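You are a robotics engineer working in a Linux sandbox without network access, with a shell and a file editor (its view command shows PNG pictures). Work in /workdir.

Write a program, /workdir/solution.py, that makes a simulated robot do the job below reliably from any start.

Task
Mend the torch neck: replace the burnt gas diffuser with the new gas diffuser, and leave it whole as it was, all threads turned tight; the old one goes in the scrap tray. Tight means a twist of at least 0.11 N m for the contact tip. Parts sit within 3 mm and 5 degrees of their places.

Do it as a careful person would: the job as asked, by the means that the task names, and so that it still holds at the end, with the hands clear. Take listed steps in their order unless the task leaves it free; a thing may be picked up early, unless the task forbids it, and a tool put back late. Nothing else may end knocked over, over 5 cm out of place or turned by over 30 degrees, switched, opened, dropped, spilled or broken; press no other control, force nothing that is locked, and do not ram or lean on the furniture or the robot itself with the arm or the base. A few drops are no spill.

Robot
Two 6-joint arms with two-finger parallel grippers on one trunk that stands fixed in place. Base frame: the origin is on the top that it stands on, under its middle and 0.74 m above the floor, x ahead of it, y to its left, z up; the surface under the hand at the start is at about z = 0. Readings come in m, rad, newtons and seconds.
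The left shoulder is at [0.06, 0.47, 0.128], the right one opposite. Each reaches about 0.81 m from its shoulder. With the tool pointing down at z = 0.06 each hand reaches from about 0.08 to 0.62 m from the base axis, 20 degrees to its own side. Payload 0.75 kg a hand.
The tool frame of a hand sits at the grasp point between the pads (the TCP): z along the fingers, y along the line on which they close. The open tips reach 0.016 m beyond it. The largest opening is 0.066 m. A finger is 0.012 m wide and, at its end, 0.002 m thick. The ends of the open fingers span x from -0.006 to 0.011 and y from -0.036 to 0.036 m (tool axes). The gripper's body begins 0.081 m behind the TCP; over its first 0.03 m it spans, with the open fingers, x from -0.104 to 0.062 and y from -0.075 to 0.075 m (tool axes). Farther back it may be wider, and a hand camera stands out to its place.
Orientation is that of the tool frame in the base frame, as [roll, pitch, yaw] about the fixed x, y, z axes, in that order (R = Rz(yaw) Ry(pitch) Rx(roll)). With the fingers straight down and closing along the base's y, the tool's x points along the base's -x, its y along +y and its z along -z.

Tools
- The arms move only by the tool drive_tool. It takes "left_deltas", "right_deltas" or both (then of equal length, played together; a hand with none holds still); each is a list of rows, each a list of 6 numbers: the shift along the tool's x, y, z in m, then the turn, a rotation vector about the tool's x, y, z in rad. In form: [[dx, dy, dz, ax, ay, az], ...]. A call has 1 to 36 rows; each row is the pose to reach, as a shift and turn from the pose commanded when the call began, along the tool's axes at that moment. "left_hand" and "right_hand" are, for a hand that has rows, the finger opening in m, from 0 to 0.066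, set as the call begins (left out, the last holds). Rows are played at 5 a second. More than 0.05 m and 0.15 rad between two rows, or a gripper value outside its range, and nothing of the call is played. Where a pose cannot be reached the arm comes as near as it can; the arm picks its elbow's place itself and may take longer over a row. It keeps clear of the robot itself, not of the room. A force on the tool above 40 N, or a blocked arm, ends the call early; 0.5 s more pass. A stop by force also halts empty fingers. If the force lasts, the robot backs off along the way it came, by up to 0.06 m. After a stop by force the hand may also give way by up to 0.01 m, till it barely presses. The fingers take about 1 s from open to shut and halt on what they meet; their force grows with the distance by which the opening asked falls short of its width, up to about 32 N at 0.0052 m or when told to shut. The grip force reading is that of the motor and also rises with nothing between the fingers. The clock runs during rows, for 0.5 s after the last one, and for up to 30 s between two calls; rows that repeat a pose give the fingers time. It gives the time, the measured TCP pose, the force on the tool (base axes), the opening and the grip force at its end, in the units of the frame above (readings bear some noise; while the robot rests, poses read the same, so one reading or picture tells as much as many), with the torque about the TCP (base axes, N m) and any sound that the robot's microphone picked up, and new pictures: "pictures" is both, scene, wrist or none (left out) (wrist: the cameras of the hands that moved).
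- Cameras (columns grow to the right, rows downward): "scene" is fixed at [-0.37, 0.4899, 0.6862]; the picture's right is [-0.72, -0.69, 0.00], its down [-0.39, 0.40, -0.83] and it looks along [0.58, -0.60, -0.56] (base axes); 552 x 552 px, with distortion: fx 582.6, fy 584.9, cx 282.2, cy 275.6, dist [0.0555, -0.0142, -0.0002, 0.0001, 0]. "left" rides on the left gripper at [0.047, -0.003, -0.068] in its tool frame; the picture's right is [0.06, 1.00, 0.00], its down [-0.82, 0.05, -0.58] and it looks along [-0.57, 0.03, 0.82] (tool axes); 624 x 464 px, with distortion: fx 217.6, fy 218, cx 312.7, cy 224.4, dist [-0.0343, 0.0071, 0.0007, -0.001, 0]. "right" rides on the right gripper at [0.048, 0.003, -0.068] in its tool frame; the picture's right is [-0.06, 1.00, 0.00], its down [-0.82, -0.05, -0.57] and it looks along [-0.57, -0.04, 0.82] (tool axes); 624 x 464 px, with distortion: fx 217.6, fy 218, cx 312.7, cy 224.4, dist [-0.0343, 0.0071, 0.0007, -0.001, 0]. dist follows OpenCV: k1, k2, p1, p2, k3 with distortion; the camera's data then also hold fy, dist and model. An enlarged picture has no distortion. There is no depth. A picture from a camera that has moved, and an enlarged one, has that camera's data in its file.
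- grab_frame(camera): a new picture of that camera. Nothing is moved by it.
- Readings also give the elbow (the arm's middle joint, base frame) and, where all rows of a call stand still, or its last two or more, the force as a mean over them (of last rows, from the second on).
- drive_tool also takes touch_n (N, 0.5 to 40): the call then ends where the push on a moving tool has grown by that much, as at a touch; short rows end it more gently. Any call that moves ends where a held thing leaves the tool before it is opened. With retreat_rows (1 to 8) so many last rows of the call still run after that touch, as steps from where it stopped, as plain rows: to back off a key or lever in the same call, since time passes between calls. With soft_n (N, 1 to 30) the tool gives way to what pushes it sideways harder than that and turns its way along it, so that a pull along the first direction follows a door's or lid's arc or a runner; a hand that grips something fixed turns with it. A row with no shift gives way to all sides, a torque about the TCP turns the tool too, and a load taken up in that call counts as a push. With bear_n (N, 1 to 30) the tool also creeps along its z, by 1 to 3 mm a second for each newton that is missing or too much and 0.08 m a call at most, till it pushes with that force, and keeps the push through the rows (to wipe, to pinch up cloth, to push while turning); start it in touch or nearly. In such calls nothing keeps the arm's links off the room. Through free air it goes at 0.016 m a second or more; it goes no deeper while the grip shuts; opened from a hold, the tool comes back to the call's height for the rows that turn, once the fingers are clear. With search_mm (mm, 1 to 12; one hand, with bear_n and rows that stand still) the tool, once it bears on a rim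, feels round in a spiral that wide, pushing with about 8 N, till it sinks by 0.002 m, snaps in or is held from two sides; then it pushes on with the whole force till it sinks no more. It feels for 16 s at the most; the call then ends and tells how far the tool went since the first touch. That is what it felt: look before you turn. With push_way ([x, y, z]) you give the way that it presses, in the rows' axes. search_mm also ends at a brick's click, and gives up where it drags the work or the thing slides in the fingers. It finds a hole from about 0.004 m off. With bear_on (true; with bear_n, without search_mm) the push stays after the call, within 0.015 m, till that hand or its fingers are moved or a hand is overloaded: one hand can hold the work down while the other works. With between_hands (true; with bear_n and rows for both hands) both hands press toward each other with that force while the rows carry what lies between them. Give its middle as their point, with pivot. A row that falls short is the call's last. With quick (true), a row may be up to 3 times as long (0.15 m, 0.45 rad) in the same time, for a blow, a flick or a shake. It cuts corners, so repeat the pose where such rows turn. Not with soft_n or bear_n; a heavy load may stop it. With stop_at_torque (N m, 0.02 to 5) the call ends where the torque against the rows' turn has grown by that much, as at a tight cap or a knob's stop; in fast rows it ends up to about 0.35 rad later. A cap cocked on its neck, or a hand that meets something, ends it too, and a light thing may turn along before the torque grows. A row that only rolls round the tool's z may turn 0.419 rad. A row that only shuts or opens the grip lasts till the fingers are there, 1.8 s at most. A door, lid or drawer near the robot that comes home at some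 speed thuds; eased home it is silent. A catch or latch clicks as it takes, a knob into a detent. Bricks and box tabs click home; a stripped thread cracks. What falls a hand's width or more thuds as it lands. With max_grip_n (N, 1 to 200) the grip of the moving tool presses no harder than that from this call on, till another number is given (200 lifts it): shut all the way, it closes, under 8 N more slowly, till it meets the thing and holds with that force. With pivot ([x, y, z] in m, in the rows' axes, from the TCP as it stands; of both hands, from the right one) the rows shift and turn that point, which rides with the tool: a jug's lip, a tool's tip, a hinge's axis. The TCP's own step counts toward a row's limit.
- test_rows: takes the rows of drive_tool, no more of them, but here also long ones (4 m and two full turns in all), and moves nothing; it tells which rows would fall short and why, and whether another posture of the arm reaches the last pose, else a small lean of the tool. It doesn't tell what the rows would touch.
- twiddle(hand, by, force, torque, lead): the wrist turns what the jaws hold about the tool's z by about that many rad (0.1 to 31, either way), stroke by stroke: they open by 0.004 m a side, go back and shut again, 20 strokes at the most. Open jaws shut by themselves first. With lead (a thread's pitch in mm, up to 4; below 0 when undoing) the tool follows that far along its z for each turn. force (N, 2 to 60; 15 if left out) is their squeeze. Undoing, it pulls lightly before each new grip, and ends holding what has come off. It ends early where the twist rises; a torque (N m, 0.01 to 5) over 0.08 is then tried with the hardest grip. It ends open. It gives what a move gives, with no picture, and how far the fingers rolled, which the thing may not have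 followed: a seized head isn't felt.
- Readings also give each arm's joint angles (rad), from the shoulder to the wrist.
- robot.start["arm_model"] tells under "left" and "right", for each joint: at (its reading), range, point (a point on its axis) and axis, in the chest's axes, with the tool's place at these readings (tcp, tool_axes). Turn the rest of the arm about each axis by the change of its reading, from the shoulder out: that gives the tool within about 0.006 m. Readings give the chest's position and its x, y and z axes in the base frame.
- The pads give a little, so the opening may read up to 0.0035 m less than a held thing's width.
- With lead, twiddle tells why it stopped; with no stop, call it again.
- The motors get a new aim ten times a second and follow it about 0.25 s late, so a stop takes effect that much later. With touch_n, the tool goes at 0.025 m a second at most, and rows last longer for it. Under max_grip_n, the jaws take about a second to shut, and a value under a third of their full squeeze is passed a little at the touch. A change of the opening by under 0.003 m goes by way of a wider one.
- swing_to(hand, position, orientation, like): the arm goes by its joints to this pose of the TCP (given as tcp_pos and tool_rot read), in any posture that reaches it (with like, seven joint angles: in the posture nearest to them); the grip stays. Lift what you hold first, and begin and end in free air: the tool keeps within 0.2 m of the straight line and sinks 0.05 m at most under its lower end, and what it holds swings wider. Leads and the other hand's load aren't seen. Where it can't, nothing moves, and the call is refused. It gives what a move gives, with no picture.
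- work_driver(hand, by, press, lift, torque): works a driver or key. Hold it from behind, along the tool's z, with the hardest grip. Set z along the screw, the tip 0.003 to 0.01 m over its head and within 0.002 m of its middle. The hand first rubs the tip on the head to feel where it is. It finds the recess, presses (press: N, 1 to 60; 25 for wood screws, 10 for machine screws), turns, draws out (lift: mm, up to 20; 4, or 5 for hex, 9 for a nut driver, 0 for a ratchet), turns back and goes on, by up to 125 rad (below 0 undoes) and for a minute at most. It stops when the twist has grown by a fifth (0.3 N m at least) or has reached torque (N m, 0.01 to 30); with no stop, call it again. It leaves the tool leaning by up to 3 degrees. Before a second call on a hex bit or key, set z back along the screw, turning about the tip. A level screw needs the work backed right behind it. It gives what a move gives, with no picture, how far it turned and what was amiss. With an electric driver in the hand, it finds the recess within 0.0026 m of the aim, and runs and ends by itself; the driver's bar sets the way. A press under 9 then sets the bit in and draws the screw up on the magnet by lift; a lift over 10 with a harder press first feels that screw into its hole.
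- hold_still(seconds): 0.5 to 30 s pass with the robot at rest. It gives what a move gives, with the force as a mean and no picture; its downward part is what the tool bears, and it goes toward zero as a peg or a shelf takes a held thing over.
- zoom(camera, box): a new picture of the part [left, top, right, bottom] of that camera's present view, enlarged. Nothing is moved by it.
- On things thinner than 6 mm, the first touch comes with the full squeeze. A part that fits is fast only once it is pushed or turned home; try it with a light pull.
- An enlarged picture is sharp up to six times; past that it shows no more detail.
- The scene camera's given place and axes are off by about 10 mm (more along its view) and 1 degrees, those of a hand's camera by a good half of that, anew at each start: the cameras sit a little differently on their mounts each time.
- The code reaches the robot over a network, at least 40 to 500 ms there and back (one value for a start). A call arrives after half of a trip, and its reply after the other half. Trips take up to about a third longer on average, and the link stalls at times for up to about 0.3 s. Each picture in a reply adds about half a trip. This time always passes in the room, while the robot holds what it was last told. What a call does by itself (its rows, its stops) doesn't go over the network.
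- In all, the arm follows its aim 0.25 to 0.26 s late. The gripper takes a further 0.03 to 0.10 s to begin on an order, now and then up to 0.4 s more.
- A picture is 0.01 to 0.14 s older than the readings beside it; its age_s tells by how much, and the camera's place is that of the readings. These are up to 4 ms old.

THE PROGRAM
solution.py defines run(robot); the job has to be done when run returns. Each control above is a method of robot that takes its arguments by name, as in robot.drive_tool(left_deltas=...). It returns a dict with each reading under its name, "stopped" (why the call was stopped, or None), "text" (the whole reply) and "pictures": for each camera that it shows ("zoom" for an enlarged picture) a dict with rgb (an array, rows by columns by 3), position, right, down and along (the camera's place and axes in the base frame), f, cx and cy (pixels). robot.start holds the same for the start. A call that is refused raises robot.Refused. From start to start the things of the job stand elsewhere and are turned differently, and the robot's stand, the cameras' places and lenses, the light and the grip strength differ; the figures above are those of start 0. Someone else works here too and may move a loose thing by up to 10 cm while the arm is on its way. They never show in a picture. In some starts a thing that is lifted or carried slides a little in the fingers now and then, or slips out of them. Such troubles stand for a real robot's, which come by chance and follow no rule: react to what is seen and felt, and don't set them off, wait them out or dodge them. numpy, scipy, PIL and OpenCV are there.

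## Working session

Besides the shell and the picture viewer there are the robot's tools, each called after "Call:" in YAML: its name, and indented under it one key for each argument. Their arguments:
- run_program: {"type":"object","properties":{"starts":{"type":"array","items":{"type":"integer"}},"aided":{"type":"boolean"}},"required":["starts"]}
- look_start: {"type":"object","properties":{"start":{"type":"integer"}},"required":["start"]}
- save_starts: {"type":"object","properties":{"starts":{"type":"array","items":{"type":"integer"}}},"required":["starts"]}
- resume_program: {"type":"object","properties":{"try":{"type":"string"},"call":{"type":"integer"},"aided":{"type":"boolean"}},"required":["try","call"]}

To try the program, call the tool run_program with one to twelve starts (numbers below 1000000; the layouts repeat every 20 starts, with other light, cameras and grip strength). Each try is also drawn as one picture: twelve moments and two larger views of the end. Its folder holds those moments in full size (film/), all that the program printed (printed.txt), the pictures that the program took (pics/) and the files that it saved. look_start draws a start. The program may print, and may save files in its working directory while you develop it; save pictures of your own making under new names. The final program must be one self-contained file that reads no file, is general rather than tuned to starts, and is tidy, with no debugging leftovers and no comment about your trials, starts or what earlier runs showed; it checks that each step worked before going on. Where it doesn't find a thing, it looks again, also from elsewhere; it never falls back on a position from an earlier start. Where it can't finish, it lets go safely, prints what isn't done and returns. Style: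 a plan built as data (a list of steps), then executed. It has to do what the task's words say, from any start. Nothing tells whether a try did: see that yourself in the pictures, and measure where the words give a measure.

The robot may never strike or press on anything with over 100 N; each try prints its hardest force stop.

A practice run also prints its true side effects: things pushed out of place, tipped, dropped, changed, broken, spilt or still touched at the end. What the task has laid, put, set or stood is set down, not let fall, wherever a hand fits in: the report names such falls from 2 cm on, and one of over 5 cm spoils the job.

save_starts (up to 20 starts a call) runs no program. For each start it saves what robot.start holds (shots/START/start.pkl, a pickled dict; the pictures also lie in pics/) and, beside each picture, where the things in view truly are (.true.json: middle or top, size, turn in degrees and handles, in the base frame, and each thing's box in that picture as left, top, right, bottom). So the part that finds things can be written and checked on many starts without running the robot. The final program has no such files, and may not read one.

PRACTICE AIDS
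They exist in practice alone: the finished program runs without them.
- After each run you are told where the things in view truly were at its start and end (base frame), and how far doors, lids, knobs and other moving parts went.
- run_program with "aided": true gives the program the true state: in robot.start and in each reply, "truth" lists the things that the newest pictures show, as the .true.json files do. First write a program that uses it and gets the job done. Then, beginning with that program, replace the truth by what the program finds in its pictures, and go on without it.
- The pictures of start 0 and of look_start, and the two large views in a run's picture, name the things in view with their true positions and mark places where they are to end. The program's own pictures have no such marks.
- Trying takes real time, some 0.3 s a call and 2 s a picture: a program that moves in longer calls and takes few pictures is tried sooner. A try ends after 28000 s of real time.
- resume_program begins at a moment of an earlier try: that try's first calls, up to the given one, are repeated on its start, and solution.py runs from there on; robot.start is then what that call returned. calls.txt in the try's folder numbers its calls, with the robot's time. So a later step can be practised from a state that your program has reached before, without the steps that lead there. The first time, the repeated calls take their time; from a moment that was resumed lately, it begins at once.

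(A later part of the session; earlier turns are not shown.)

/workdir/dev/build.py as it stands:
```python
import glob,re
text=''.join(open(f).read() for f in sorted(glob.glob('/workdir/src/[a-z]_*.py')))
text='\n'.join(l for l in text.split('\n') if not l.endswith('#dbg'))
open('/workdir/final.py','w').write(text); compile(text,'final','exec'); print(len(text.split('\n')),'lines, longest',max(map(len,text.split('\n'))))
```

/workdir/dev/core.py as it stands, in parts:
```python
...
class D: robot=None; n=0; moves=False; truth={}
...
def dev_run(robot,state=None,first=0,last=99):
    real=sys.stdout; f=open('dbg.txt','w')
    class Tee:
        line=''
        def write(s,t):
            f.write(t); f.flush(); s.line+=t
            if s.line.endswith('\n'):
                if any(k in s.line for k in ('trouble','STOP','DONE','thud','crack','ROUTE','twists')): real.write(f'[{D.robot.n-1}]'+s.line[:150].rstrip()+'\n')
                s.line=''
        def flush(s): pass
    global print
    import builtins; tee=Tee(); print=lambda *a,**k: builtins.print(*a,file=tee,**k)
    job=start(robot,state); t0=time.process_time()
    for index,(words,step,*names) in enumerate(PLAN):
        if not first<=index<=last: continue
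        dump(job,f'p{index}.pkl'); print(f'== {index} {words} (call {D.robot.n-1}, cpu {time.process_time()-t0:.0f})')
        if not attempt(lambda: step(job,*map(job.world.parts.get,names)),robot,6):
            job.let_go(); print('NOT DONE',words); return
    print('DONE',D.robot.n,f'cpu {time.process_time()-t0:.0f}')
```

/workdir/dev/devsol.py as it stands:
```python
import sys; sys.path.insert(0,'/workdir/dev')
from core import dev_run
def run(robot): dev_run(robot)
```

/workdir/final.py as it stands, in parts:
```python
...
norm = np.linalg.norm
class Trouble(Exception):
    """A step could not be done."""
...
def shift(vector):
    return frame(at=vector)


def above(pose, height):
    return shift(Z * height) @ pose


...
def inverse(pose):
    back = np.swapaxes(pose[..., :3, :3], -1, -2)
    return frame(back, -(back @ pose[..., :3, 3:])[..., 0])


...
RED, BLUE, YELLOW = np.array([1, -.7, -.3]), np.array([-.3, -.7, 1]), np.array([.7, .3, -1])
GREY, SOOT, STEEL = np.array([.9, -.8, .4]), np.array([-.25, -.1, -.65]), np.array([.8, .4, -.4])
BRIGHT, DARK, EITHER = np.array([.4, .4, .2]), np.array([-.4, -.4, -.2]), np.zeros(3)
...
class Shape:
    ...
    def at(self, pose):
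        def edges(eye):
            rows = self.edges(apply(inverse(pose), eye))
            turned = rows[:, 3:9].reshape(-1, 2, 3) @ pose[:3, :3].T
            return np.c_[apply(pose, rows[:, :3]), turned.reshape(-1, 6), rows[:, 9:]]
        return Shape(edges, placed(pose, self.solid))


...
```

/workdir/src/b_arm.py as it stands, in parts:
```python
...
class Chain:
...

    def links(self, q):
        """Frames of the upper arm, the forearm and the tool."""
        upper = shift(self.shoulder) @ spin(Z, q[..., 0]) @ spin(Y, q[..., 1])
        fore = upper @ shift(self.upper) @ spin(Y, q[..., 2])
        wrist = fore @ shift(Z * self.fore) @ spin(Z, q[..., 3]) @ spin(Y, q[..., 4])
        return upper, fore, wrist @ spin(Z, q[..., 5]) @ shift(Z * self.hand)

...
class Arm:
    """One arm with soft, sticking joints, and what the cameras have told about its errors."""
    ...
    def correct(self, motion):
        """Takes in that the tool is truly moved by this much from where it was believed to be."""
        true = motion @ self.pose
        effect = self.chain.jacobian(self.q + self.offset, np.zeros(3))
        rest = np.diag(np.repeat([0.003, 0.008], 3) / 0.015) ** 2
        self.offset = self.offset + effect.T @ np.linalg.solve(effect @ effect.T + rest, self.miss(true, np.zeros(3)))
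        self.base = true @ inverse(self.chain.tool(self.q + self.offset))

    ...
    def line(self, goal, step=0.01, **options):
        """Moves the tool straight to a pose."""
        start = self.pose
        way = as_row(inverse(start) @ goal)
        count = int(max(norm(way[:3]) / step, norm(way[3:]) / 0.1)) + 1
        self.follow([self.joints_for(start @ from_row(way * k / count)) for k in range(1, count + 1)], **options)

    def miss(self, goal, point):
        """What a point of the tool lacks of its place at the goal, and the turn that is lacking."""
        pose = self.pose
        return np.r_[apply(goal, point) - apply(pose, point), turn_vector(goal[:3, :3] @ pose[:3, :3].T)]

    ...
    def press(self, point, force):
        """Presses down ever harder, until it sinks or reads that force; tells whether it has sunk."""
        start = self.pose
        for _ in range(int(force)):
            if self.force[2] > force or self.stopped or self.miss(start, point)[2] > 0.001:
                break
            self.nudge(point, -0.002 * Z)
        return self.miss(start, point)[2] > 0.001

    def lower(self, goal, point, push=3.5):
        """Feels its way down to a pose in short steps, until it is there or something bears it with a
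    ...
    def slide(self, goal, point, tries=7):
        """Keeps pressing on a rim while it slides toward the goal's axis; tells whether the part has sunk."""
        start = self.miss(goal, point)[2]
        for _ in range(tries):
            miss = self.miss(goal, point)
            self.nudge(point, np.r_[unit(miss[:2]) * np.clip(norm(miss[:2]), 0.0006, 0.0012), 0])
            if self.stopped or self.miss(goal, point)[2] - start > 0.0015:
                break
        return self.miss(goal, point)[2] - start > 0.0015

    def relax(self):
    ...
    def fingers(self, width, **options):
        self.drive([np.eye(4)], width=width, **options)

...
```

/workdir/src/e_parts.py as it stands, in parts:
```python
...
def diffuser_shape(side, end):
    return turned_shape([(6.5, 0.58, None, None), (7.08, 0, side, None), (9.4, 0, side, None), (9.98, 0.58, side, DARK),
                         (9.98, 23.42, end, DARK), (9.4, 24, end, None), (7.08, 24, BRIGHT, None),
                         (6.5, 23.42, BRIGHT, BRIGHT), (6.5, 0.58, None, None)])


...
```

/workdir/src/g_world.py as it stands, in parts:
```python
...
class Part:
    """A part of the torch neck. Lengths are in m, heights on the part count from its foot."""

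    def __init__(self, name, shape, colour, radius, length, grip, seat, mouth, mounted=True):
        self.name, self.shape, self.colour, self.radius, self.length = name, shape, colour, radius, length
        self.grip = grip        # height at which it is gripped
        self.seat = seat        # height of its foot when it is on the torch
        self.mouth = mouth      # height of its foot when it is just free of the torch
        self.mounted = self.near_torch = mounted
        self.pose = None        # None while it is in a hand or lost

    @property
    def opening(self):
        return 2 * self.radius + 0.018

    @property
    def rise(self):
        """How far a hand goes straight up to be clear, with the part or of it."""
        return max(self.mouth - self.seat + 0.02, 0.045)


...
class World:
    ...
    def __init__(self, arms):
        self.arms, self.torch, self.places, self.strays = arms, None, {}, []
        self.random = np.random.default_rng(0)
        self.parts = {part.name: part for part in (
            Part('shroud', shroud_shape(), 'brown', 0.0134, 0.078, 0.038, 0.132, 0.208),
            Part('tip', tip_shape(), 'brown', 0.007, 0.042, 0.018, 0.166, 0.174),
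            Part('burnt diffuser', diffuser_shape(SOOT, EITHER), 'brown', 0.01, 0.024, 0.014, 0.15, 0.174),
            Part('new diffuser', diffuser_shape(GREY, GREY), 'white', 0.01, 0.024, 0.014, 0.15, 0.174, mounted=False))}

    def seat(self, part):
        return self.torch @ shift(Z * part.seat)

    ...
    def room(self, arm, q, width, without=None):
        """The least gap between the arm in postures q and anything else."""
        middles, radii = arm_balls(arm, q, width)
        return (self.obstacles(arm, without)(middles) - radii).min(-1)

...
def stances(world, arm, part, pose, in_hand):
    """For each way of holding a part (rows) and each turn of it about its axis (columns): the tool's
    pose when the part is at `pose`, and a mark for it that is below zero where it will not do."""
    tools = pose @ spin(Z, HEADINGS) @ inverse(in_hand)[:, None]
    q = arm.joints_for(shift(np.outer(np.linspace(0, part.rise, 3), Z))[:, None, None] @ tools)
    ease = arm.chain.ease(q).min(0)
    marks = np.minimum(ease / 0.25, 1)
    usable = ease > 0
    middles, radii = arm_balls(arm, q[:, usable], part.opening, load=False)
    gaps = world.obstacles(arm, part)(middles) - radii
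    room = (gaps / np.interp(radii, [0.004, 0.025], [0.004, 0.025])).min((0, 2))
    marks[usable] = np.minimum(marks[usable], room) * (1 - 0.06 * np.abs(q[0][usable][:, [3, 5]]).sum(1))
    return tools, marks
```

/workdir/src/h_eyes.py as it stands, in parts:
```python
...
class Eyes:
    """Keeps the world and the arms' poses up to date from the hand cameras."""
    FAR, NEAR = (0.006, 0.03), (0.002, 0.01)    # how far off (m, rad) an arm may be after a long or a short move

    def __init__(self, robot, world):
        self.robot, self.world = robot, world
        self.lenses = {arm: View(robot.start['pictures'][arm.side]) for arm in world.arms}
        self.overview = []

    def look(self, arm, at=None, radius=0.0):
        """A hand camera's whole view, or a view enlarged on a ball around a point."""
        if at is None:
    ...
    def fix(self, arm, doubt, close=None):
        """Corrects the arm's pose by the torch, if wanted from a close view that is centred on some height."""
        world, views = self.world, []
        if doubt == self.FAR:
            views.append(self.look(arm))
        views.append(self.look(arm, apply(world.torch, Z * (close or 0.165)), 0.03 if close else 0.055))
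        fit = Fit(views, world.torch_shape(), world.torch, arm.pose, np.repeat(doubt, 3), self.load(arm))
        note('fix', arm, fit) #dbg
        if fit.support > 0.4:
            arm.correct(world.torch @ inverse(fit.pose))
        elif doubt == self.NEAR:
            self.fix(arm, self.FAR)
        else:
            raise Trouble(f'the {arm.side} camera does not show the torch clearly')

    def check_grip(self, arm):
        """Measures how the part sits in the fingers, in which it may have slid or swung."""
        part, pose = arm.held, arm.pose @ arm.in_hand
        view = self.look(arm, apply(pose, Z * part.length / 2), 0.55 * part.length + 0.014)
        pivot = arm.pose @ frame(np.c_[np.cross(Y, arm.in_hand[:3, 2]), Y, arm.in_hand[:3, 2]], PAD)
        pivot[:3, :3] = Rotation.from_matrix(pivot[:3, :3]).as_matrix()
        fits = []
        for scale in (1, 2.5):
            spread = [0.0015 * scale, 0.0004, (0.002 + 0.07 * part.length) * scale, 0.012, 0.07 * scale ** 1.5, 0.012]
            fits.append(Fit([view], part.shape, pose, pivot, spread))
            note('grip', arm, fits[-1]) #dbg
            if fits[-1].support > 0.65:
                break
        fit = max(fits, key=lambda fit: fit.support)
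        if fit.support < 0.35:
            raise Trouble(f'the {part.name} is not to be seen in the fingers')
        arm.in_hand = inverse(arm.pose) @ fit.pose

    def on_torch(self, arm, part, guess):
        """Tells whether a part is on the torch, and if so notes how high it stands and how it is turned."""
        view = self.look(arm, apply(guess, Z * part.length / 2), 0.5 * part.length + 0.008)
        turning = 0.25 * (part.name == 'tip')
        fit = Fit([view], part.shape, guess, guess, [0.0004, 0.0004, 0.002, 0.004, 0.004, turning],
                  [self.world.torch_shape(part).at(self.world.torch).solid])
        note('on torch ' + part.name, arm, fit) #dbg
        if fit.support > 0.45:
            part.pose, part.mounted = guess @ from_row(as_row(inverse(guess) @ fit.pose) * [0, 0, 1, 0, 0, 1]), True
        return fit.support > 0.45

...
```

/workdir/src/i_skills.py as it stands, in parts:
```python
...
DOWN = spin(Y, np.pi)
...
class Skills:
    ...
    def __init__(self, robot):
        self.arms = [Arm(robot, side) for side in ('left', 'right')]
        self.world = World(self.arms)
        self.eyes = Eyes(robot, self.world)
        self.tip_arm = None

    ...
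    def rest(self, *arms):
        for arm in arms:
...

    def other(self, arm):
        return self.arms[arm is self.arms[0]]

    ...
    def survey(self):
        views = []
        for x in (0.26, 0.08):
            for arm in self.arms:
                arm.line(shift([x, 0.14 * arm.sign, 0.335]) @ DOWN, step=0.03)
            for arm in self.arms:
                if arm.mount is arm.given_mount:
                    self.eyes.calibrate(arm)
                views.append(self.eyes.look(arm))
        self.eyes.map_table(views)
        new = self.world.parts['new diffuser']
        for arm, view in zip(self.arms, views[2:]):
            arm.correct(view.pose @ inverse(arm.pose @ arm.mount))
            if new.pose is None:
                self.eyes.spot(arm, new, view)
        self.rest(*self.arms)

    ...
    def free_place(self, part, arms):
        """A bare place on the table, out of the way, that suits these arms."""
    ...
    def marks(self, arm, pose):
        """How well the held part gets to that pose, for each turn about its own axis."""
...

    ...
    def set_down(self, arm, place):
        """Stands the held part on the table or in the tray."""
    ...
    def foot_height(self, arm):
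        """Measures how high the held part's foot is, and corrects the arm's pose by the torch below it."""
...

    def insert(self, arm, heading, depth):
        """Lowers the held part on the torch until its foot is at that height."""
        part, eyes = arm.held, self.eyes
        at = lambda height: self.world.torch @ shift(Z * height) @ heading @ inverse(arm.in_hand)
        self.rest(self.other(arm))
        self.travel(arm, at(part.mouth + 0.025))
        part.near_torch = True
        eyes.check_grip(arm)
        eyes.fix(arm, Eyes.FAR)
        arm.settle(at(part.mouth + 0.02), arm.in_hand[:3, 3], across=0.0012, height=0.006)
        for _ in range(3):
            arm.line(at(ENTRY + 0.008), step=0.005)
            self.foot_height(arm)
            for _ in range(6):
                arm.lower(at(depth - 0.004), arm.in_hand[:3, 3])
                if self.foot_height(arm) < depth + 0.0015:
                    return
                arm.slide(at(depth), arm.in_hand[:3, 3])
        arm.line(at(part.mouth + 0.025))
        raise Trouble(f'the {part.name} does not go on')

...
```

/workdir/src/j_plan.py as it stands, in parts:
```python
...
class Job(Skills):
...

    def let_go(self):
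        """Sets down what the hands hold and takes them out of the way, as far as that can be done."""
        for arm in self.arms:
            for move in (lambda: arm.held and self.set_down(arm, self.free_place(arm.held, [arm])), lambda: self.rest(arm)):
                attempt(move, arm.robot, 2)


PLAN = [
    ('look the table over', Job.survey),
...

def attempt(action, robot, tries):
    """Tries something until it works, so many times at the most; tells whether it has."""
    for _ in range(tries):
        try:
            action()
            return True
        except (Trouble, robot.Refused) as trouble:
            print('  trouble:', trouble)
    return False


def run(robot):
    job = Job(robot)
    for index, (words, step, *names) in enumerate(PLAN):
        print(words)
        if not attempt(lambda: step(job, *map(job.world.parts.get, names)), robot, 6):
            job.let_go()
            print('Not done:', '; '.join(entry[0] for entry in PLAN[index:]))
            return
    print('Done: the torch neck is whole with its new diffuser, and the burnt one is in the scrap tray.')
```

```bash
cd /workdir && python - <<'E'
def sub(p,a,b,n=1):
    s=open(p).read(); assert s.count(a)>=1,(p,a); assert n!=1 or s.count(a)==1,(p,a); open(p,'w').write(s.replace(a,b))
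sub('src/g_world.py',"diffuser_shape(SOOT, EITHER)","diffuser_shape(SOOT, RED)")
# eyes
sub('src/h_eyes.py','''    FAR, NEAR = (0.006, 0.03), (0.002, 0.01)    # how far off (m, rad) an arm may be after a long or a short move
''','''    NEAR, FAR, ASTRAY = (0.002, 0.01), (0.006, 0.03), (0.015, 0.05)    # how far off (m, rad) an arm may be
''')
sub('src/h_eyes.py','''        if doubt == self.FAR:
            views.append(self.look(arm))
''','''        if doubt != self.NEAR:
            views.append(self.look(arm))
''')
sub('src/h_eyes.py','''        if fit.support > 0.4:
            arm.correct(world.torch @ inverse(fit.pose))
        elif doubt == self.NEAR:
            self.fix(arm, self.FAR)
''','''        if fit.support > 0.5:
            arm.correct(world.torch @ inverse(fit.pose))
        elif doubt != self.ASTRAY:
            self.fix(arm, self.FAR if doubt == self.NEAR else self.ASTRAY)
''')
sub('src/h_eyes.py','''        if fit.support < 0.35:
            raise Trouble(f'the {part.name} is not to be seen in the fingers')
        arm.in_hand = inverse(arm.pose) @ fit.pose
''','''        if fit.support > 0.45:
            arm.in_hand = inverse(arm.pose) @ fit.pose
''')
# arm
sub('src/b_arm.py','''    def links(self, q):
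        return [self.base''','''    @property
    def strained(self):
        """Whether the arm has been stopped or is about to reach its force limit."""
        return bool(self.stopped) or norm(self.force) > 35

    def links(self, q):
        return [self.base''')
sub('src/b_arm.py',"if self.force[2] > force or self.stopped or self.miss","if self.force[2] > force or self.strained or self.miss")
sub('src/b_arm.py',"            if self.stopped or self.miss(goal, point)[2] - start > 0.0015:\n                break\n        return self.miss(goal, point)[2] - start > 0.0015\n","            if self.strained or self.miss(goal, point)[2] - start > 0.0015:\n                return\n")
sub('src/b_arm.py','''"""Keeps pressing on a rim while it slides toward the goal's axis; tells whether the part has sunk."""''','''"""Keeps pressing on a rim while it slides toward the goal's axis, until the part sinks."""''')
# skills
sub('src/i_skills.py','''            for _ in range(6):
                arm.lower(at(depth - 0.004), arm.in_hand[:3, 3])
                if self.foot_height(arm) < depth + 0.0015:
''','''            for leeway in np.linspace(0.0015, 0.005, 6):
                arm.lower(at(depth - 0.004), arm.in_hand[:3, 3])
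                if self.foot_height(arm) < depth + leeway:
''')
sub('src/i_skills.py','''    def other(self, arm):''','''    def back_off(self):
        """Takes each hand straight up from whatever it is close to."""
        for arm in self.arms if self.world.torch is not None else ():
            if not arm.held and arm.width < 0.02:
                arm.fingers(0.035)
            for _ in range(4):
                if self.world.room(arm, arm.q, arm.width) < 0.008:
                    arm.line(above(arm.pose, 0.025), step=0.005)

    def other(self, arm):''')
sub('src/i_skills.py','''        for x in (0.26, 0.08):
            for arm in self.arms:
                arm.line(shift([x, 0.14 * arm.sign, 0.335]) @ DOWN, step=0.03)
''','''        for x in (0.26, 0.08):
            for arm in self.arms:
                arm.line(shift([x + 0.15 * self.world.whim(), (0.14 + 0.2 * self.world.whim()) * arm.sign, 0.335]) @ DOWN, 0.03)
''')
# world
sub('src/g_world.py','''        self.random = np.random.default_rng(0)
''','''        self.random, self.setbacks = np.random.default_rng(0), 0
''')
sub('src/g_world.py','''    def seat(self, part):''','''    def whim(self, *shape):
        """Random shares that grow with each setback, so that a new try differs from the last."""
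        return self.random.uniform(0, min(0.2 * self.setbacks, 0.6), shape)

    def seat(self, part):''')
sub('src/g_world.py','''    return tools, marks
''','''    return tools, marks * (1 - world.whim(*marks.shape))
''')
# plan
s=open('src/j_plan.py').read()
old=s[s.index("    def let_go(self):"):s.index("PLAN = [")]
new='''    def attempt(self, action, tries):
        """Tries something until it works, so many times at the most; tells whether it has."""
        for self.world.setbacks in range(tries):
            try:
                if self.world.setbacks:
                    self.back_off()
                action()
                return True
            except (Trouble, self.robot.Refused, ArithmeticError, ValueError) as trouble:
                print('  trouble:', trouble)
        return False

    def let_go(self):
        """Sets down what the hands hold and takes them out of the way, as far as that can be done."""
        if self.world.torch is not None:
            self.attempt(self.back_off, 1)
            for arm in self.arms:
                self.attempt(lambda: arm.held and self.set_down(arm, self.free_place(arm.held, [arm])), 3)
                self.attempt(lambda: self.rest(arm), 3)


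'''
s=s.replace(old,new)
old=s[s.index("def attempt(action, robot"):s.index("def run(robot)")]
s=s.replace(old,'')
s=s.replace("if not attempt(lambda: step(job, *map(job.world.parts.get, names)), robot, 6):","if not job.attempt(lambda: step(job, *map(job.world.parts.get, names)), 6):")
open('src/j_plan.py','w').write(s)
sub('src/i_skills.py','''        self.arms = [Arm(robot, side)''','''        self.robot = robot
        self.arms = [Arm(robot, side)''')
sub('dev/core.py',"if not attempt(lambda: step(job,*map(job.world.parts.get,names)),robot,6):","if not job.attempt(lambda: step(job,*map(job.world.parts.get,names)),6):")
E
cp dev/devsol.py solution.py; python dev/build.py; python -c "
import sys; sys.path.insert(0,'dev'); import core"
```

```text
1701 lines, longest 131
```

Call:
run_program:
  starts: [24,29,22,25,28,30,31,32,33,34,35,36]

```text
start 24: the program ran to its end; ended at 741 s after 412 calls; force stops 0; side effects: none; picture: runs/052_start24/film.png
truly, at the start (base frame, m): gas diffuser middle [0.167, -0.071, 0.012], turned 136.0 degrees; contact tip middle [0.19, 0.04, 0.187], turned -90.0 degrees; gas shroud middle [0.19, 0.04, 0.171], turned -90.0 degrees; scrap tray top [0.074, 0.166, 0.004], turned -130.0 degrees; clipboard middle [0.47, -0.4, 0.009], turned -86.0 degrees; scrap tray middle [0.074, 0.166, 0.015], turned -130.0 degrees; leaflet middle [0.482, -0.041, 0.133], turned -93.0 degrees
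truly, at the end (base frame, m): contact tip middle [0.19, 0.04, 0.187], turned 130.0 degrees; gas shroud middle [0.19, 0.04, 0.171], turned -60.0 degrees; burnt gas diffuser middle [0.068, 0.17, 0.016], turned -11.0 degrees; scrap tray top [0.074, 0.166, 0.004], turned -130.0 degrees; clipboard middle [0.47, -0.4, 0.009], turned -86.0 degrees; scrap tray middle [0.074, 0.166, 0.015], turned -130.0 degrees; tip block middle [0.068, -0.115, 0.01], turned -63.0 degrees
[322]   twists [0.    0.084 0.136 0.162 0.17  0.202] friction 0.018 32.8
[331]   STOP right stopped in row 12 (right hand): the arm was blocked (upper arm on something outside); the
[331]  trouble: the right arm was stopped on its way: stopped in row 12 (right hand): the arm was blocked (upper arm on something outside); the commanded p
[412]DONE 413 cpu 28

start 29: the program ran to its end; ended at 775 s after 445 calls; force stops 0; side effects: none; picture: runs/052_start29/film.png
truly, at the start (base frame, m): gas diffuser middle [0.199, -0.113, 0.012], turned 75.0 degrees; contact tip middle [0.34, -0.06, 0.187], turned -90.0 degrees; gas shroud middle [0.34, -0.06, 0.171], turned -90.0 degrees; scrap tray top [0.294, 0.186, 0.004], turned -72.0 degrees; tip block middle [0.177, -0.24, 0.01], turned -97.0 degrees; leaflet middle [0.552, 0.007, 0.133], turned -73.0 degrees; scrap tray middle [0.294, 0.186, 0.015], turned -72.0 degrees
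truly, at the end (base frame, m): gas diffuser middle [0.34, -0.061, 0.162], turned 89.0 degrees; contact tip middle [0.34, -0.06, 0.187], turned 130.0 degrees; gas shroud middle [0.34, -0.06, 0.171], turned -89.0 degrees; burnt gas diffuser middle [0.291, 0.186, 0.016], turned -12.0 degrees; scrap tray top [0.295, 0.185, 0.004], turned -73.0 degrees; tip block middle [0.177, -0.24, 0.01], turned -97.0 degrees; scrap tray middle [0.295, 0.185, 0.015], turned -73.0 degrees; clipboard middle [0.62, -0.5, 0.009], turned -86.0 degrees
[377]   twists [0.    0.084 0.101 0.124 0.121 0.171 0.197] friction 0.03 32.8
[445]DONE 446 cpu 26

start 22: the program ran to its end; ended at 733 s after 423 calls; force stops 0; side effects: none; picture: runs/052_start22/film.png
truly, at the start (base frame, m): gas diffuser middle [0.118, -0.215, 0.012], turned 131.0 degrees; contact tip middle [0.29, -0.01, 0.187], turned -90.0 degrees; gas shroud middle [0.29, -0.01, 0.171], turned -90.0 degrees; scrap tray top [0.254, 0.243, 0.004], turned -106.0 degrees; scrap tray middle [0.254, 0.243, 0.015], turned -106.0 degrees; tip block middle [0.357, -0.241, 0.01], turned -83.0 degrees; clipboard middle [0.57, -0.45, 0.009], turned -86.0 degrees; leaflet middle [0.544, -0.068, 0.133], turned -88.0 degrees
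truly, at the end (base frame, m): gas diffuser middle [0.291, -0.01, 0.162], turned 159.0 degrees; contact tip middle [0.29, -0.01, 0.187], turned 114.0 degrees; gas shroud middle [0.29, -0.01, 0.171], turned -120.0 degrees; burnt gas diffuser middle [0.26, 0.245, 0.016], turned -48.0 degrees; scrap tray top [0.256, 0.242, 0.004], turned -106.0 degrees; scrap tray middle [0.256, 0.242, 0.015], turned -106.0 degrees; tip block middle [0.357, -0.241, 0.01], turned -83.0 degrees; clipboard middle [0.57, -0.45, 0.009], turned -86.0 degrees
[344]   twists [0.    0.078 0.094 0.088 0.111 0.177 0.172 0.157 0.184] friction 0.033 33.1
[423]DONE 424 cpu 26

start 25: the program ran to its end; ended at 844 s after 528 calls; force stops 0; side effects: none; picture: runs/052_start25/film.png
truly, at the start (base frame, m): gas diffuser middle [0.019, -0.242, 0.012], turned -170.0 degrees; gas shroud middle [0.09, -0.06, 0.171], turned -90.0 degrees; scrap tray top [0.052, 0.17, 0.004], turned -98.0 degrees; clipboard middle [0.37, -0.5, 0.009], turned -86.0 degrees; tip block middle [0.064, -0.341, 0.01], turned -96.0 degrees; leaflet middle [0.326, 0.033, 0.133], turned -104.0 degrees
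truly, at the end (base frame, m): gas diffuser middle [0.09, -0.061, 0.162], turned -159.0 degrees; contact tip middle [0.09, -0.06, 0.187], turned 127.0 degrees; gas shroud middle [0.09, -0.06, 0.171], turned -105.0 degrees; burnt gas diffuser middle [0.056, 0.172, 0.016], turned -8.0 degrees; scrap tray top [0.052, 0.169, 0.004], turned -98.0 degrees; tip block middle [0.064, -0.341, 0.01], turned -96.0 degrees; clipboard middle [0.37, -0.5, 0.009], turned -86.0 degrees; scrap tray middle [0.052, 0.169, 0.015], turned -98.0 degrees; leaflet middle [0.326, 0.033, 0.133], turned -104.0 degrees
[53]   ROUTE spare -0.003962416512505881
[399]   twists [0.    0.024 0.071 0.098 0.111 0.117 0.105 0.114 0.095 0.106 0.124 0.103 0.087 0.1  ] friction 0.046 20.9
[472]   twists [ 0.     0.157  0.141  0.148  0.133  0.145  0.158  0.148  0.113  0.126  0.07   0.049  0.024 -0.001] friction 0.046 20.8
[528]DONE 529 cpu 29

start 28: the program ran to its end; ended at 848 s after 412 calls; force stops 0; side effects: none; picture: runs/052_start28/film.png
truly, at the start (base frame, m): gas diffuser middle [0.12, -0.065, 0.012], turned -33.0 degrees; gas shroud middle [0.14, -0.01, 0.171], turned -90.0 degrees; scrap tray top [0.08, 0.194, 0.004], turned -86.0 degrees; leaflet middle [0.379, 0.101, 0.133], turned -90.0 degrees; clipboard middle [0.42, -0.45, 0.009], turned -86.0 degrees; scrap tray middle [0.08, 0.194, 0.015], turned -86.0 degrees
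truly, at the end (base frame, m): gas diffuser middle [0.14, -0.011, 0.162], turned -30.0 degrees; contact tip middle [0.14, -0.01, 0.187], turned 116.0 degrees; gas shroud middle [0.14, -0.01, 0.171], turned -92.0 degrees; burnt gas diffuser middle [0.077, 0.193, 0.016], turned -11.0 degrees; scrap tray top [0.08, 0.194, 0.004], turned -86.0 degrees; clipboard middle [0.42, -0.45, 0.009], turned -86.0 degrees; scrap tray middle [0.08, 0.194, 0.015], turned -86.0 degrees; tip block middle [0.085, -0.172, 0.01], turned -53.0 degrees; leaflet middle [0.379, 0.101, 0.133], turned -90.0 degrees
[71]   ROUTE spare -0.006587411801927703
[345]   twists [0.    0.111 0.131 0.142 0.196] friction 0.032 32.9
[412]DONE 413 cpu 26

start 30: the program ran to its end; ended at 757 s after 395 calls; force stops 0; side effects: none; picture: runs/052_start30/film.png
truly, at the start (base frame, m): gas diffuser middle [0.151, -0.056, 0.012], turned 128.0 degrees; contact tip middle [0.24, -0.06, 0.187], turned -90.0 degrees; gas shroud middle [0.24, -0.06, 0.171], turned -90.0 degrees; scrap tray top [0.233, 0.162, 0.004], turned -70.0 degrees; scrap tray middle [0.233, 0.162, 0.015], turned -70.0 degrees; leaflet middle [0.519, -0.108, 0.133], turned -86.0 degrees; tip block middle [0.071, -0.303, 0.01], turned -116.0 degrees
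truly, at the end (base frame, m): gas diffuser middle [0.24, -0.061, 0.162], turned 95.0 degrees; contact tip middle [0.24, -0.06, 0.187], turned 131.0 degrees; gas shroud middle [0.24, -0.06, 0.171], turned -90.0 degrees; tip block middle [0.071, -0.303, 0.01], turned -116.0 degrees; scrap tray middle [0.233, 0.162, 0.015], turned -70.0 degrees; clipboard middle [0.52, -0.5, 0.009], turned -86.0 degrees; leaflet middle [0.519, -0.108, 0.133], turned -86.0 degrees
[333]   twists [0.    0.046 0.08  0.115 0.144 0.151 0.204] friction 0.021 32.8
[395]DONE 396 cpu 25

start 31: the program ran to its end; ended at 786 s after 478 calls; force stops 0; side effects: none; picture: runs/052_start31/film.png
truly, at the start (base frame, m): gas diffuser middle [0.234, -0.116, 0.012], turned 88.0 degrees; contact tip middle [0.24, -0.06, 0.187], turned -90.0 degrees; gas shroud middle [0.24, -0.06, 0.171], turned -90.0 degrees; scrap tray top [0.154, 0.193, 0.004], turned -86.0 degrees; leaflet middle [0.455, 0.042, 0.133], turned -73.0 degrees; tip block middle [0.181, -0.297, 0.01], turned -72.0 degrees
truly, at the end (base frame, m): gas diffuser middle [0.24, -0.061, 0.162], turned 0.0 degrees; contact tip middle [0.24, -0.06, 0.187], turned 129.0 degrees; gas shroud middle [0.24, -0.06, 0.171], turned -134.0 degrees; burnt gas diffuser middle [0.15, 0.195, 0.016], turned -26.0 degrees; scrap tray top [0.154, 0.191, 0.004], turned -86.0 degrees; tip block middle [0.181, -0.297, 0.01], turned -72.0 degrees; scrap tray middle [0.154, 0.191, 0.015], turned -86.0 degrees; clipboard middle [0.52, -0.5, 0.009], turned -86.0 degrees; leaflet middle [0.455, 0.042, 0.133], turned -73.0 degrees
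[162]   ROUTE spare -0.015165818365516363
[162]  trouble: no clear way for the left arm
[163]   ROUTE spare -0.011140798695222316
[178]   ROUTE spare -0.004697095995053576
[380]   twists [0.    0.088 0.117 0.085 0.146 0.157 0.159 0.162 0.157 0.171 0.156 0.15  0.156 0.127] friction 0.03 26.8
[413]   twists [0.    0.138 0.153 0.157 0.152 0.185] friction 0.03 27.5
[478]DONE 479 cpu 31

start 32: the program ran to its end; ended at 773 s after 463 calls; force stops 0; side effects: none; picture: runs/052_start32/film.png
truly, at the start (base frame, m): gas diffuser middle [0.308, 0.083, 0.012], turned -104.0 degrees; contact tip middle [0.24, -0.06, 0.187], turned -90.0 degrees; gas shroud middle [0.24, -0.06, 0.171], turned -90.0 degrees; scrap tray top [0.112, 0.162, 0.004], turned -112.0 degrees; scrap tray middle [0.112, 0.162, 0.015], turned -112.0 degrees; clipboard middle [0.52, -0.5, 0.009], turned -86.0 degrees; leaflet middle [0.562, 0.042, 0.133], turned -86.0 degrees
truly, at the end (base frame, m): gas diffuser middle [0.24, -0.06, 0.162], turned -124.0 degrees; contact tip middle [0.24, -0.06, 0.187], turned 132.0 degrees; gas shroud middle [0.24, -0.06, 0.171], turned -105.0 degrees; burnt gas diffuser middle [0.109, 0.164, 0.016], turned -37.0 degrees; scrap tray top [0.112, 0.161, 0.004], turned -112.0 degrees; tip block middle [0.095, -0.18, 0.01], turned -82.0 degrees; scrap tray middle [0.112, 0.161, 0.015], turned -112.0 degrees; clipboard middle [0.52, -0.5, 0.009], turned -86.0 degrees
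[363]   twists [0.    0.026 0.038 0.005 0.038 0.031 0.018 0.051 0.045 0.021 0.038 0.042 0.065 0.047] friction 0.035 33.1
[407]   twists [0.    0.048 0.07  0.113 0.131 0.118 0.184] friction 0.035 32.6
[463]DONE 464 cpu 26

start 33: the program ran to its end; ended at 730 s after 385 calls; force stops 0; side effects: none; picture: runs/052_start33/film.png
truly, at the start (base frame, m): gas diffuser middle [0.125, -0.163, 0.012], turned 126.0 degrees; contact tip middle [0.09, -0.01, 0.187], turned -90.0 degrees; gas shroud middle [0.09, -0.01, 0.171], turned -90.0 degrees; scrap tray top [0.085, 0.235, 0.004], turned -77.0 degrees; leaflet middle [0.365, 0.009, 0.133], turned -83.0 degrees; clipboard middle [0.37, -0.45, 0.009], turned -86.0 degrees; scrap tray middle [0.085, 0.235, 0.015], turned -77.0 degrees
truly, at the end (base frame, m): gas diffuser middle [0.09, -0.011, 0.162], turned 154.0 degrees; contact tip middle [0.09, -0.01, 0.187], turned 129.0 degrees; gas shroud middle [0.09, -0.01, 0.171], turned -89.0 degrees; burnt gas diffuser middle [0.094, 0.205, 0.016], turned -62.0 degrees; scrap tray top [0.085, 0.233, 0.004], turned -77.0 degrees; clipboard middle [0.37, -0.45, 0.009], turned -86.0 degrees; scrap tray middle [0.085, 0.233, 0.015], turned -77.0 degrees; leaflet middle [0.365, 0.009, 0.133], turned -83.0 degrees; tip block middle [-0.067, -0.142, 0.01], turned -56.0 degrees
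[324]   twists [0.    0.052 0.068 0.097 0.113 0.151 0.158 0.18  0.221] friction 0.035 33.1
[385]DONE 386 cpu 24

start 34: the program ran to its end; ended at 1010 s after 474 calls; force stops 0; side effects: none; picture: runs/052_start34/film.png
truly, at the start (base frame, m): gas diffuser middle [0.154, -0.02, 0.012], turned -147.0 degrees; gas shroud middle [0.24, 0.04, 0.171], turned -90.0 degrees; scrap tray top [0.187, 0.29, 0.004], turned -52.0 degrees; scrap tray middle [0.187, 0.29, 0.015], turned -52.0 degrees; leaflet middle [0.51, 0.142, 0.133], turned -79.0 degrees; clipboard middle [0.52, -0.4, 0.009], turned -86.0 degrees
truly, at the end (base frame, m): gas shroud middle [0.24, 0.04, 0.171], turned -90.0 degrees; burnt gas diffuser middle [0.189, 0.292, 0.016], turned 8.0 degrees; scrap tray top [0.187, 0.29, 0.004], turned -52.0 degrees; scrap tray middle [0.187, 0.29, 0.015], turned -52.0 degrees; clipboard middle [0.52, -0.4, 0.009], turned -86.0 degrees; tip block middle [0.065, -0.104, 0.01], turned -81.0 degrees; leaflet middle [0.51, 0.142, 0.133], turned -79.0 degrees
[359]   twists [0.    0.035 0.066 0.081 0.113 0.115 0.126 0.153 0.132 0.162 0.167 0.148 0.04  0.143] friction 0.038 32.6
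[377]   twists [0.    0.151 0.202] friction 0.038 32.8
[474]DONE 475 cpu 27

start 35: the program ran to its end; ended at 897 s after 434 calls; force stops 0; side effects: none; picture: runs/052_start35/film.png
truly, at the start (base frame, m): gas diffuser middle [0.187, -0.093, 0.012], turned -108.0 degrees; contact tip middle [0.24, -0.06, 0.187], turned -90.0 degrees; gas shroud middle [0.24, -0.06, 0.171], turned -90.0 degrees; scrap tray top [0.231, 0.16, 0.004], turned -120.0 degrees; leaflet middle [0.447, 0.066, 0.133], turned -85.0 degrees; tip block middle [0.09, -0.238, 0.01], turned -114.0 degrees
truly, at the end (base frame, m): gas diffuser middle [0.241, -0.06, 0.162], turned -104.0 degrees; contact tip middle [0.24, -0.06, 0.187], turned 129.0 degrees; gas shroud middle [0.24, -0.06, 0.171], turned -17.0 degrees; burnt gas diffuser middle [0.231, 0.164, 0.016], turned -46.0 degrees; scrap tray top [0.232, 0.159, 0.004], turned -120.0 degrees; tip block middle [0.09, -0.238, 0.01], turned -114.0 degrees; scrap tray middle [0.232, 0.159, 0.015], turned -120.0 degrees; clipboard middle [0.52, -0.5, 0.009], turned -86.0 degrees; leaflet middle [0.447, 0.066, 0.133], turned -85.0 degrees
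[163]  trouble: the new diffuser is not where it was
[366]   twists [0.    0.101 0.131 0.148 0.154 0.175 0.191] friction 0.015 32.6
[395]  trouble: the right camera does not show the torch clearly
[434]DONE 435 cpu 29

start 36: the program ran to its end; ended at 746 s after 426 calls; force stops 0; side effects: none; picture: runs/052_start36/film.png
truly, at the start (base frame, m): gas diffuser middle [0.036, -0.102, 0.012], turned 131.0 degrees; contact tip middle [0.14, -0.06, 0.187], turned -90.0 degrees; gas shroud middle [0.14, -0.06, 0.171], turned -90.0 degrees; scrap tray top [0.073, 0.194, 0.004], turned -84.0 degrees; leaflet middle [0.423, -0.021, 0.133], turned -97.0 degrees; tip block middle [0.069, -0.33, 0.01], turned -87.0 degrees
truly, at the end (base frame, m): gas diffuser middle [0.141, -0.06, 0.162], turned 38.0 degrees; contact tip middle [0.14, -0.06, 0.187], turned 128.0 degrees; gas shroud middle [0.14, -0.06, 0.171], turned 110.0 degrees; burnt gas diffuser middle [0.078, 0.196, 0.016], turned -175.0 degrees; scrap tray top [0.073, 0.193, 0.004], turned -84.0 degrees; tip block middle [0.069, -0.33, 0.01], turned -87.0 degrees; clipboard middle [0.42, -0.5, 0.009], turned -86.0 degrees; scrap tray middle [0.073, 0.193, 0.015], turned -84.0 degrees; leaflet middle [0.423, -0.021, 0.133], turned -97.0 degrees
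[63]   ROUTE spare -0.003941290460071897
[367]   twists [0.    0.1   0.119 0.137 0.163 0.179 0.174 0.185] friction 0.03 33.0
[426]DONE 427 cpu 30
```

```bash
cd /workdir && grep -n -B6 -A8 'STOP' runs/052_start24/dbg.txt | cut -c1-250; cat dev/m.py dev/tx.py; cd dev; python tx.py 052_start24 331 331 2>&1 | cut -c1-900 | head -20
```

```text
79-   turned 2.8514989912855806 tip at 0.16606330634500663
80-   twists [0.    0.084 0.136 0.162 0.17  0.202] friction 0.018 32.8
81-  [325] fix l sup 0.71/254 x 1.1 -1.1 -0.4 0.4 0.7 0.1
82-  [326] on torch tip l sup 0.84/117 x 0.2 0.1 -0.2 -0.0 -0.0 5.0
83-   turned 0.23784941372140223 tip at 0.16577765772293146
84-== 7 put the shroud on (call 327, cpu 23)
85:   STOP right stopped in row 12 (right hand): the arm was blocked (upper arm on something outside); the 
86-  trouble: the right arm was stopped on its way: stopped in row 12 (right hand): the arm was blocked (upper arm on something outside); the commanded pose is now the measured one
87-  [336] sight shroud r sup 0.92/183 x -0.9 1.9 0.2 -0.5 0.9 -0.0
88-  [339] sight shroud r sup 0.89/182 x -1.0 -0.6 -0.5 0.2 0.2 0.0
89-  [343] grip r sup 0.89/109 x 0.2 -0.1 -0.1 -0.2 0.1 0.0
90-  [346] grip r sup 0.84/104 x -0.7 0.8 0.2 -0.0 0.1 -0.0
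91-  [348] fix r sup 0.74/476 x 0.6 2.6 -0.8 0.5 -0.2 0.2
92-  [352] grip r sup 0.80/104 x -0.3 0.2 0.2 0.1 -0.0 -0.0
93-  [353] fix r sup 0.75/78 x 0.1 0.6 -0.7 -0.0 -0.0 0.0
import sys,glob
from core import *
run=glob.glob(f'/workdir/runs/{sys.argv[1]}*')[0]; h=sys.argv[2]; a,b=int(sys.argv[3]),int(sys.argv[4])
with open(run+'/log/all.pkl','rb') as f:
    n0=None
    while True:
        try: n,name,kw,r=pickle.load(f)
        except EOFError: break
        if a<=n<=b and h+'_deltas' in kw:
            print(n,len(kw[h+'_deltas']),'d',np.round(np.array(kw[h+'_deltas'][-1])*1e3,1),'p',np.array(r[h+'_tcp_pos'])*1e3,'F',r[h+'_wrist_force'],'Mz',r[h+'_moment'][2],'w',r[h+'_width'],r[h+'_finger_force'],r['stopped'] or '',r['text'][r['text'].find('heard'):][:80] if 'heard' in r['text'] else '')
import sys,glob,pickle,numpy as np
run=glob.glob(f'/workdir/runs/{sys.argv[1]}*')[0]; h=sys.argv[2]; a,b=int(sys.argv[3]),int(sys.argv[4])
with open(run+'/log/all.pkl','rb') as f:
    while True:
        try: n,name,kw,r=pickle.load(f)
        except EOFError: break
        if a<=n<=b and h+'_deltas' in kw:
            print(n,r[h+'_tcp_pos'],r[h+'_joint angles'],[l[:330] for l in r['text'].split('\n') if not l.startswith(('left','right','chest','t:'))or 'short' in l])
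Traceback (most recent call last):
  File "/workdir/dev/tx.py", line 2, in <module>
    run=glob.glob(f'/workdir/runs/{sys.argv[1]}*')[0]; h=sys.argv[2]; a,b=int(sys.argv[3]),int(sys.argv[4])
                                                                                               ~~~~~~~~^^^
IndexError: list index out of range
```

```bash
cd /workdir && grep -n -B10 -A6 'trouble' runs/052_start35/dbg.txt | cut -c1-150 | tail -22; grep -n -B8 -A14 'no clear way' runs/052_start31/dbg.txt | cut -c1-150; tail -12 runs/052_start30/dbg.txt | cut -c1-150; grep -n 'sight burnt' runs/052_start30/dbg.txt
```

```text
41-  [168] sight new diffuser l sup 0.20/53 x 0.6 -0.3 0.4 -0.1 -0.0 -0.0
42-  [169] sight new diffuser l sup 0.21/82 x -4.2 13.2 -4.5 -0.1 0.1 -0.0
43-  [175] sight new diffuser r sup 0.25/81 x 0.6 0.4 0.1 0.1 1.1 -0.0
44-  [176] sight new diffuser r sup 0.20/34 x -3.4 9.7 1.8 -0.1 -0.1 0.0
--
94-  [369] fix r sup 0.76/263 x 1.7 -2.2 -0.4 0.6 -0.0 -0.0
95-  [370] on torch tip r sup 0.88/101 x 0.2 -0.1 -0.3 0.0 0.0 7.7
96-   turned 0.2835584197292176 tip at 0.1654836559197531
97-== 7 put the shroud on (call 371, cpu 24)
98-  [377] sight shroud r sup 0.99/121 x 7.5 0.5 -0.6 0.4 -0.6 -0.0
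99-  [382] sight shroud r sup 0.88/134 x -0.6 0.7 0.5 -0.1 -0.0 -0.0
100-  [389] grip r sup 0.83/119 x 0.2 -2.5 -0.2 -0.3 1.1 -0.1
101-  [391] grip r sup 0.87/120 x -0.1 0.2 -2.6 -0.1 0.5 0.0
102-  [393] fix r sup 0.49/180 x 0.8 0.2 1.9 -0.3 0.5 -0.4
103-  [395] fix r sup 0.47/192 x 0.6 0.3 2.9 -0.0 0.6 -0.2
104:  trouble: the right camera does not show the torch clearly
105-  [397] grip r sup 0.85/120 x -0.3 -0.2 -0.1 -0.1 0.1 -0.0
106-  [399] fix r sup 0.88/219 x 0.5 0.1 1.9 -0.1 -0.2 -0.1
107-  [404] grip r sup 0.81/119 x 0.2 -0.2 0.1 -0.1 0.1 -0.0
108-  [405] fix r sup 0.80/46 x -0.4 -0.2 -0.4 0.1 -0.1 0.1
109-   foot [  0.562   0.627 181.789] [1.6 2.8 5.9]
110-   heard snap
33-  [132] fix l sup 0.78/136 x -1.0 0.1 0.1 0.1 -0.1 -0.1
34-  [137] grip l sup 0.68/87 x 0.3 -0.3 -0.1 -0.1 0.1 0.0
35-  [140] tray l sup 0.98/47 x 13.0 22.3 -5.3 0.1 -0.2 0.7
36-  [142] tray l sup 0.97/43 x -5.3 3.8 -1.2 0.3 0.0 0.5
37-  [144] grip l sup 0.85/80 x -0.8 0.6 -0.1 0.1 -0.0 0.0
38-  [158] sight burnt diffuser l sup 0.84/100 x -0.5 0.9 0.3 0.7 0.3 0.0
39-== 5 put the new diffuser on (call 159, cpu 12)
40-   ROUTE spare -0.015165818365516363
41:  trouble: no clear way for the left arm
42-   ROUTE spare -0.011140798695222316
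43-  [167] sight new diffuser l sup 0.89/101 x 3.3 -2.9 13.2 1.5 0.4 0.0
44-  [170] sight new diffuser l sup 0.90/108 x 0.4 -0.5 -0.1 0.1 0.0 0.0
45-  [178] grip l sup 0.88/96 x -0.0 -0.3 -0.0 0.1 0.0 0.0
46-   ROUTE spare -0.004697095995053576
47-  [182] grip l sup 0.87/95 x 1.1 -0.0 -0.0 0.0 0.7 0.0
48-  [184] fix l sup 0.88/283 x 5.9 0.5 -1.2 -1.0 -1.4 1.0
49-  [187] grip l sup 0.85/94 x 0.4 -0.1 0.2 0.0 -0.2 -0.0
50-  [188] fix l sup 0.88/115 x 0.2 0.1 -0.1 -0.0 -0.2 0.0
51-   foot [  1.029  -0.325 183.139] [  6.2 -12.7   2.1]
52-  [211] grip l sup 0.83/102 x -0.1 -0.3 -0.1 0.1 0.1 -0.0
53-  [212] fix l sup 0.90/72 x -0.6 0.0 0.4 0.1 0.1 -0.1
54-   foot [  0.085  -0.646 149.965] [ 1.9 -5.4 12. ]
55-  [216] fix l sup 0.87/121 x 0.7 -0.2 -0.3 -0.1 0.0 0.1
  [364] grip l sup 0.81/121 x -0.5 0.4 -1.5 0.0 0.3 -0.0
  [365] fix l sup 0.81/44 x 0.6 0.8 -1.7 -0.0 0.2 0.0
   foot [ -0.758  -2.005 180.434] [-2.2  4.9 -0.6]
   heard snap
  [387] grip l sup 0.82/121 x 0.1 -0.4 1.6 -0.0 2.2 0.0
  [388] fix l sup 0.94/34 x 0.9 0.8 -0.6 -0.0 0.0 0.0
   foot [  0.05   -0.035 131.762] [ 4.8  0.  10.3]
  [392] fix l sup 0.97/111 x -0.9 -1.6 1.1 0.1 -0.5 -0.1
  [393] on torch shroud l sup 0.97/111 x -0.0 -0.0 0.1 -0.0 -0.0 -0.0
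== 8 see the burnt diffuser into the scrap tray (call 393, cpu 25)
== 9 take the hands clear (call 393, cpu 25)
DONE 396 cpu 25
35:  [161] sight burnt diffuser l sup 0.84/98 x -0.0 -0.9 0.3 0.5 0.4 -0.0
```

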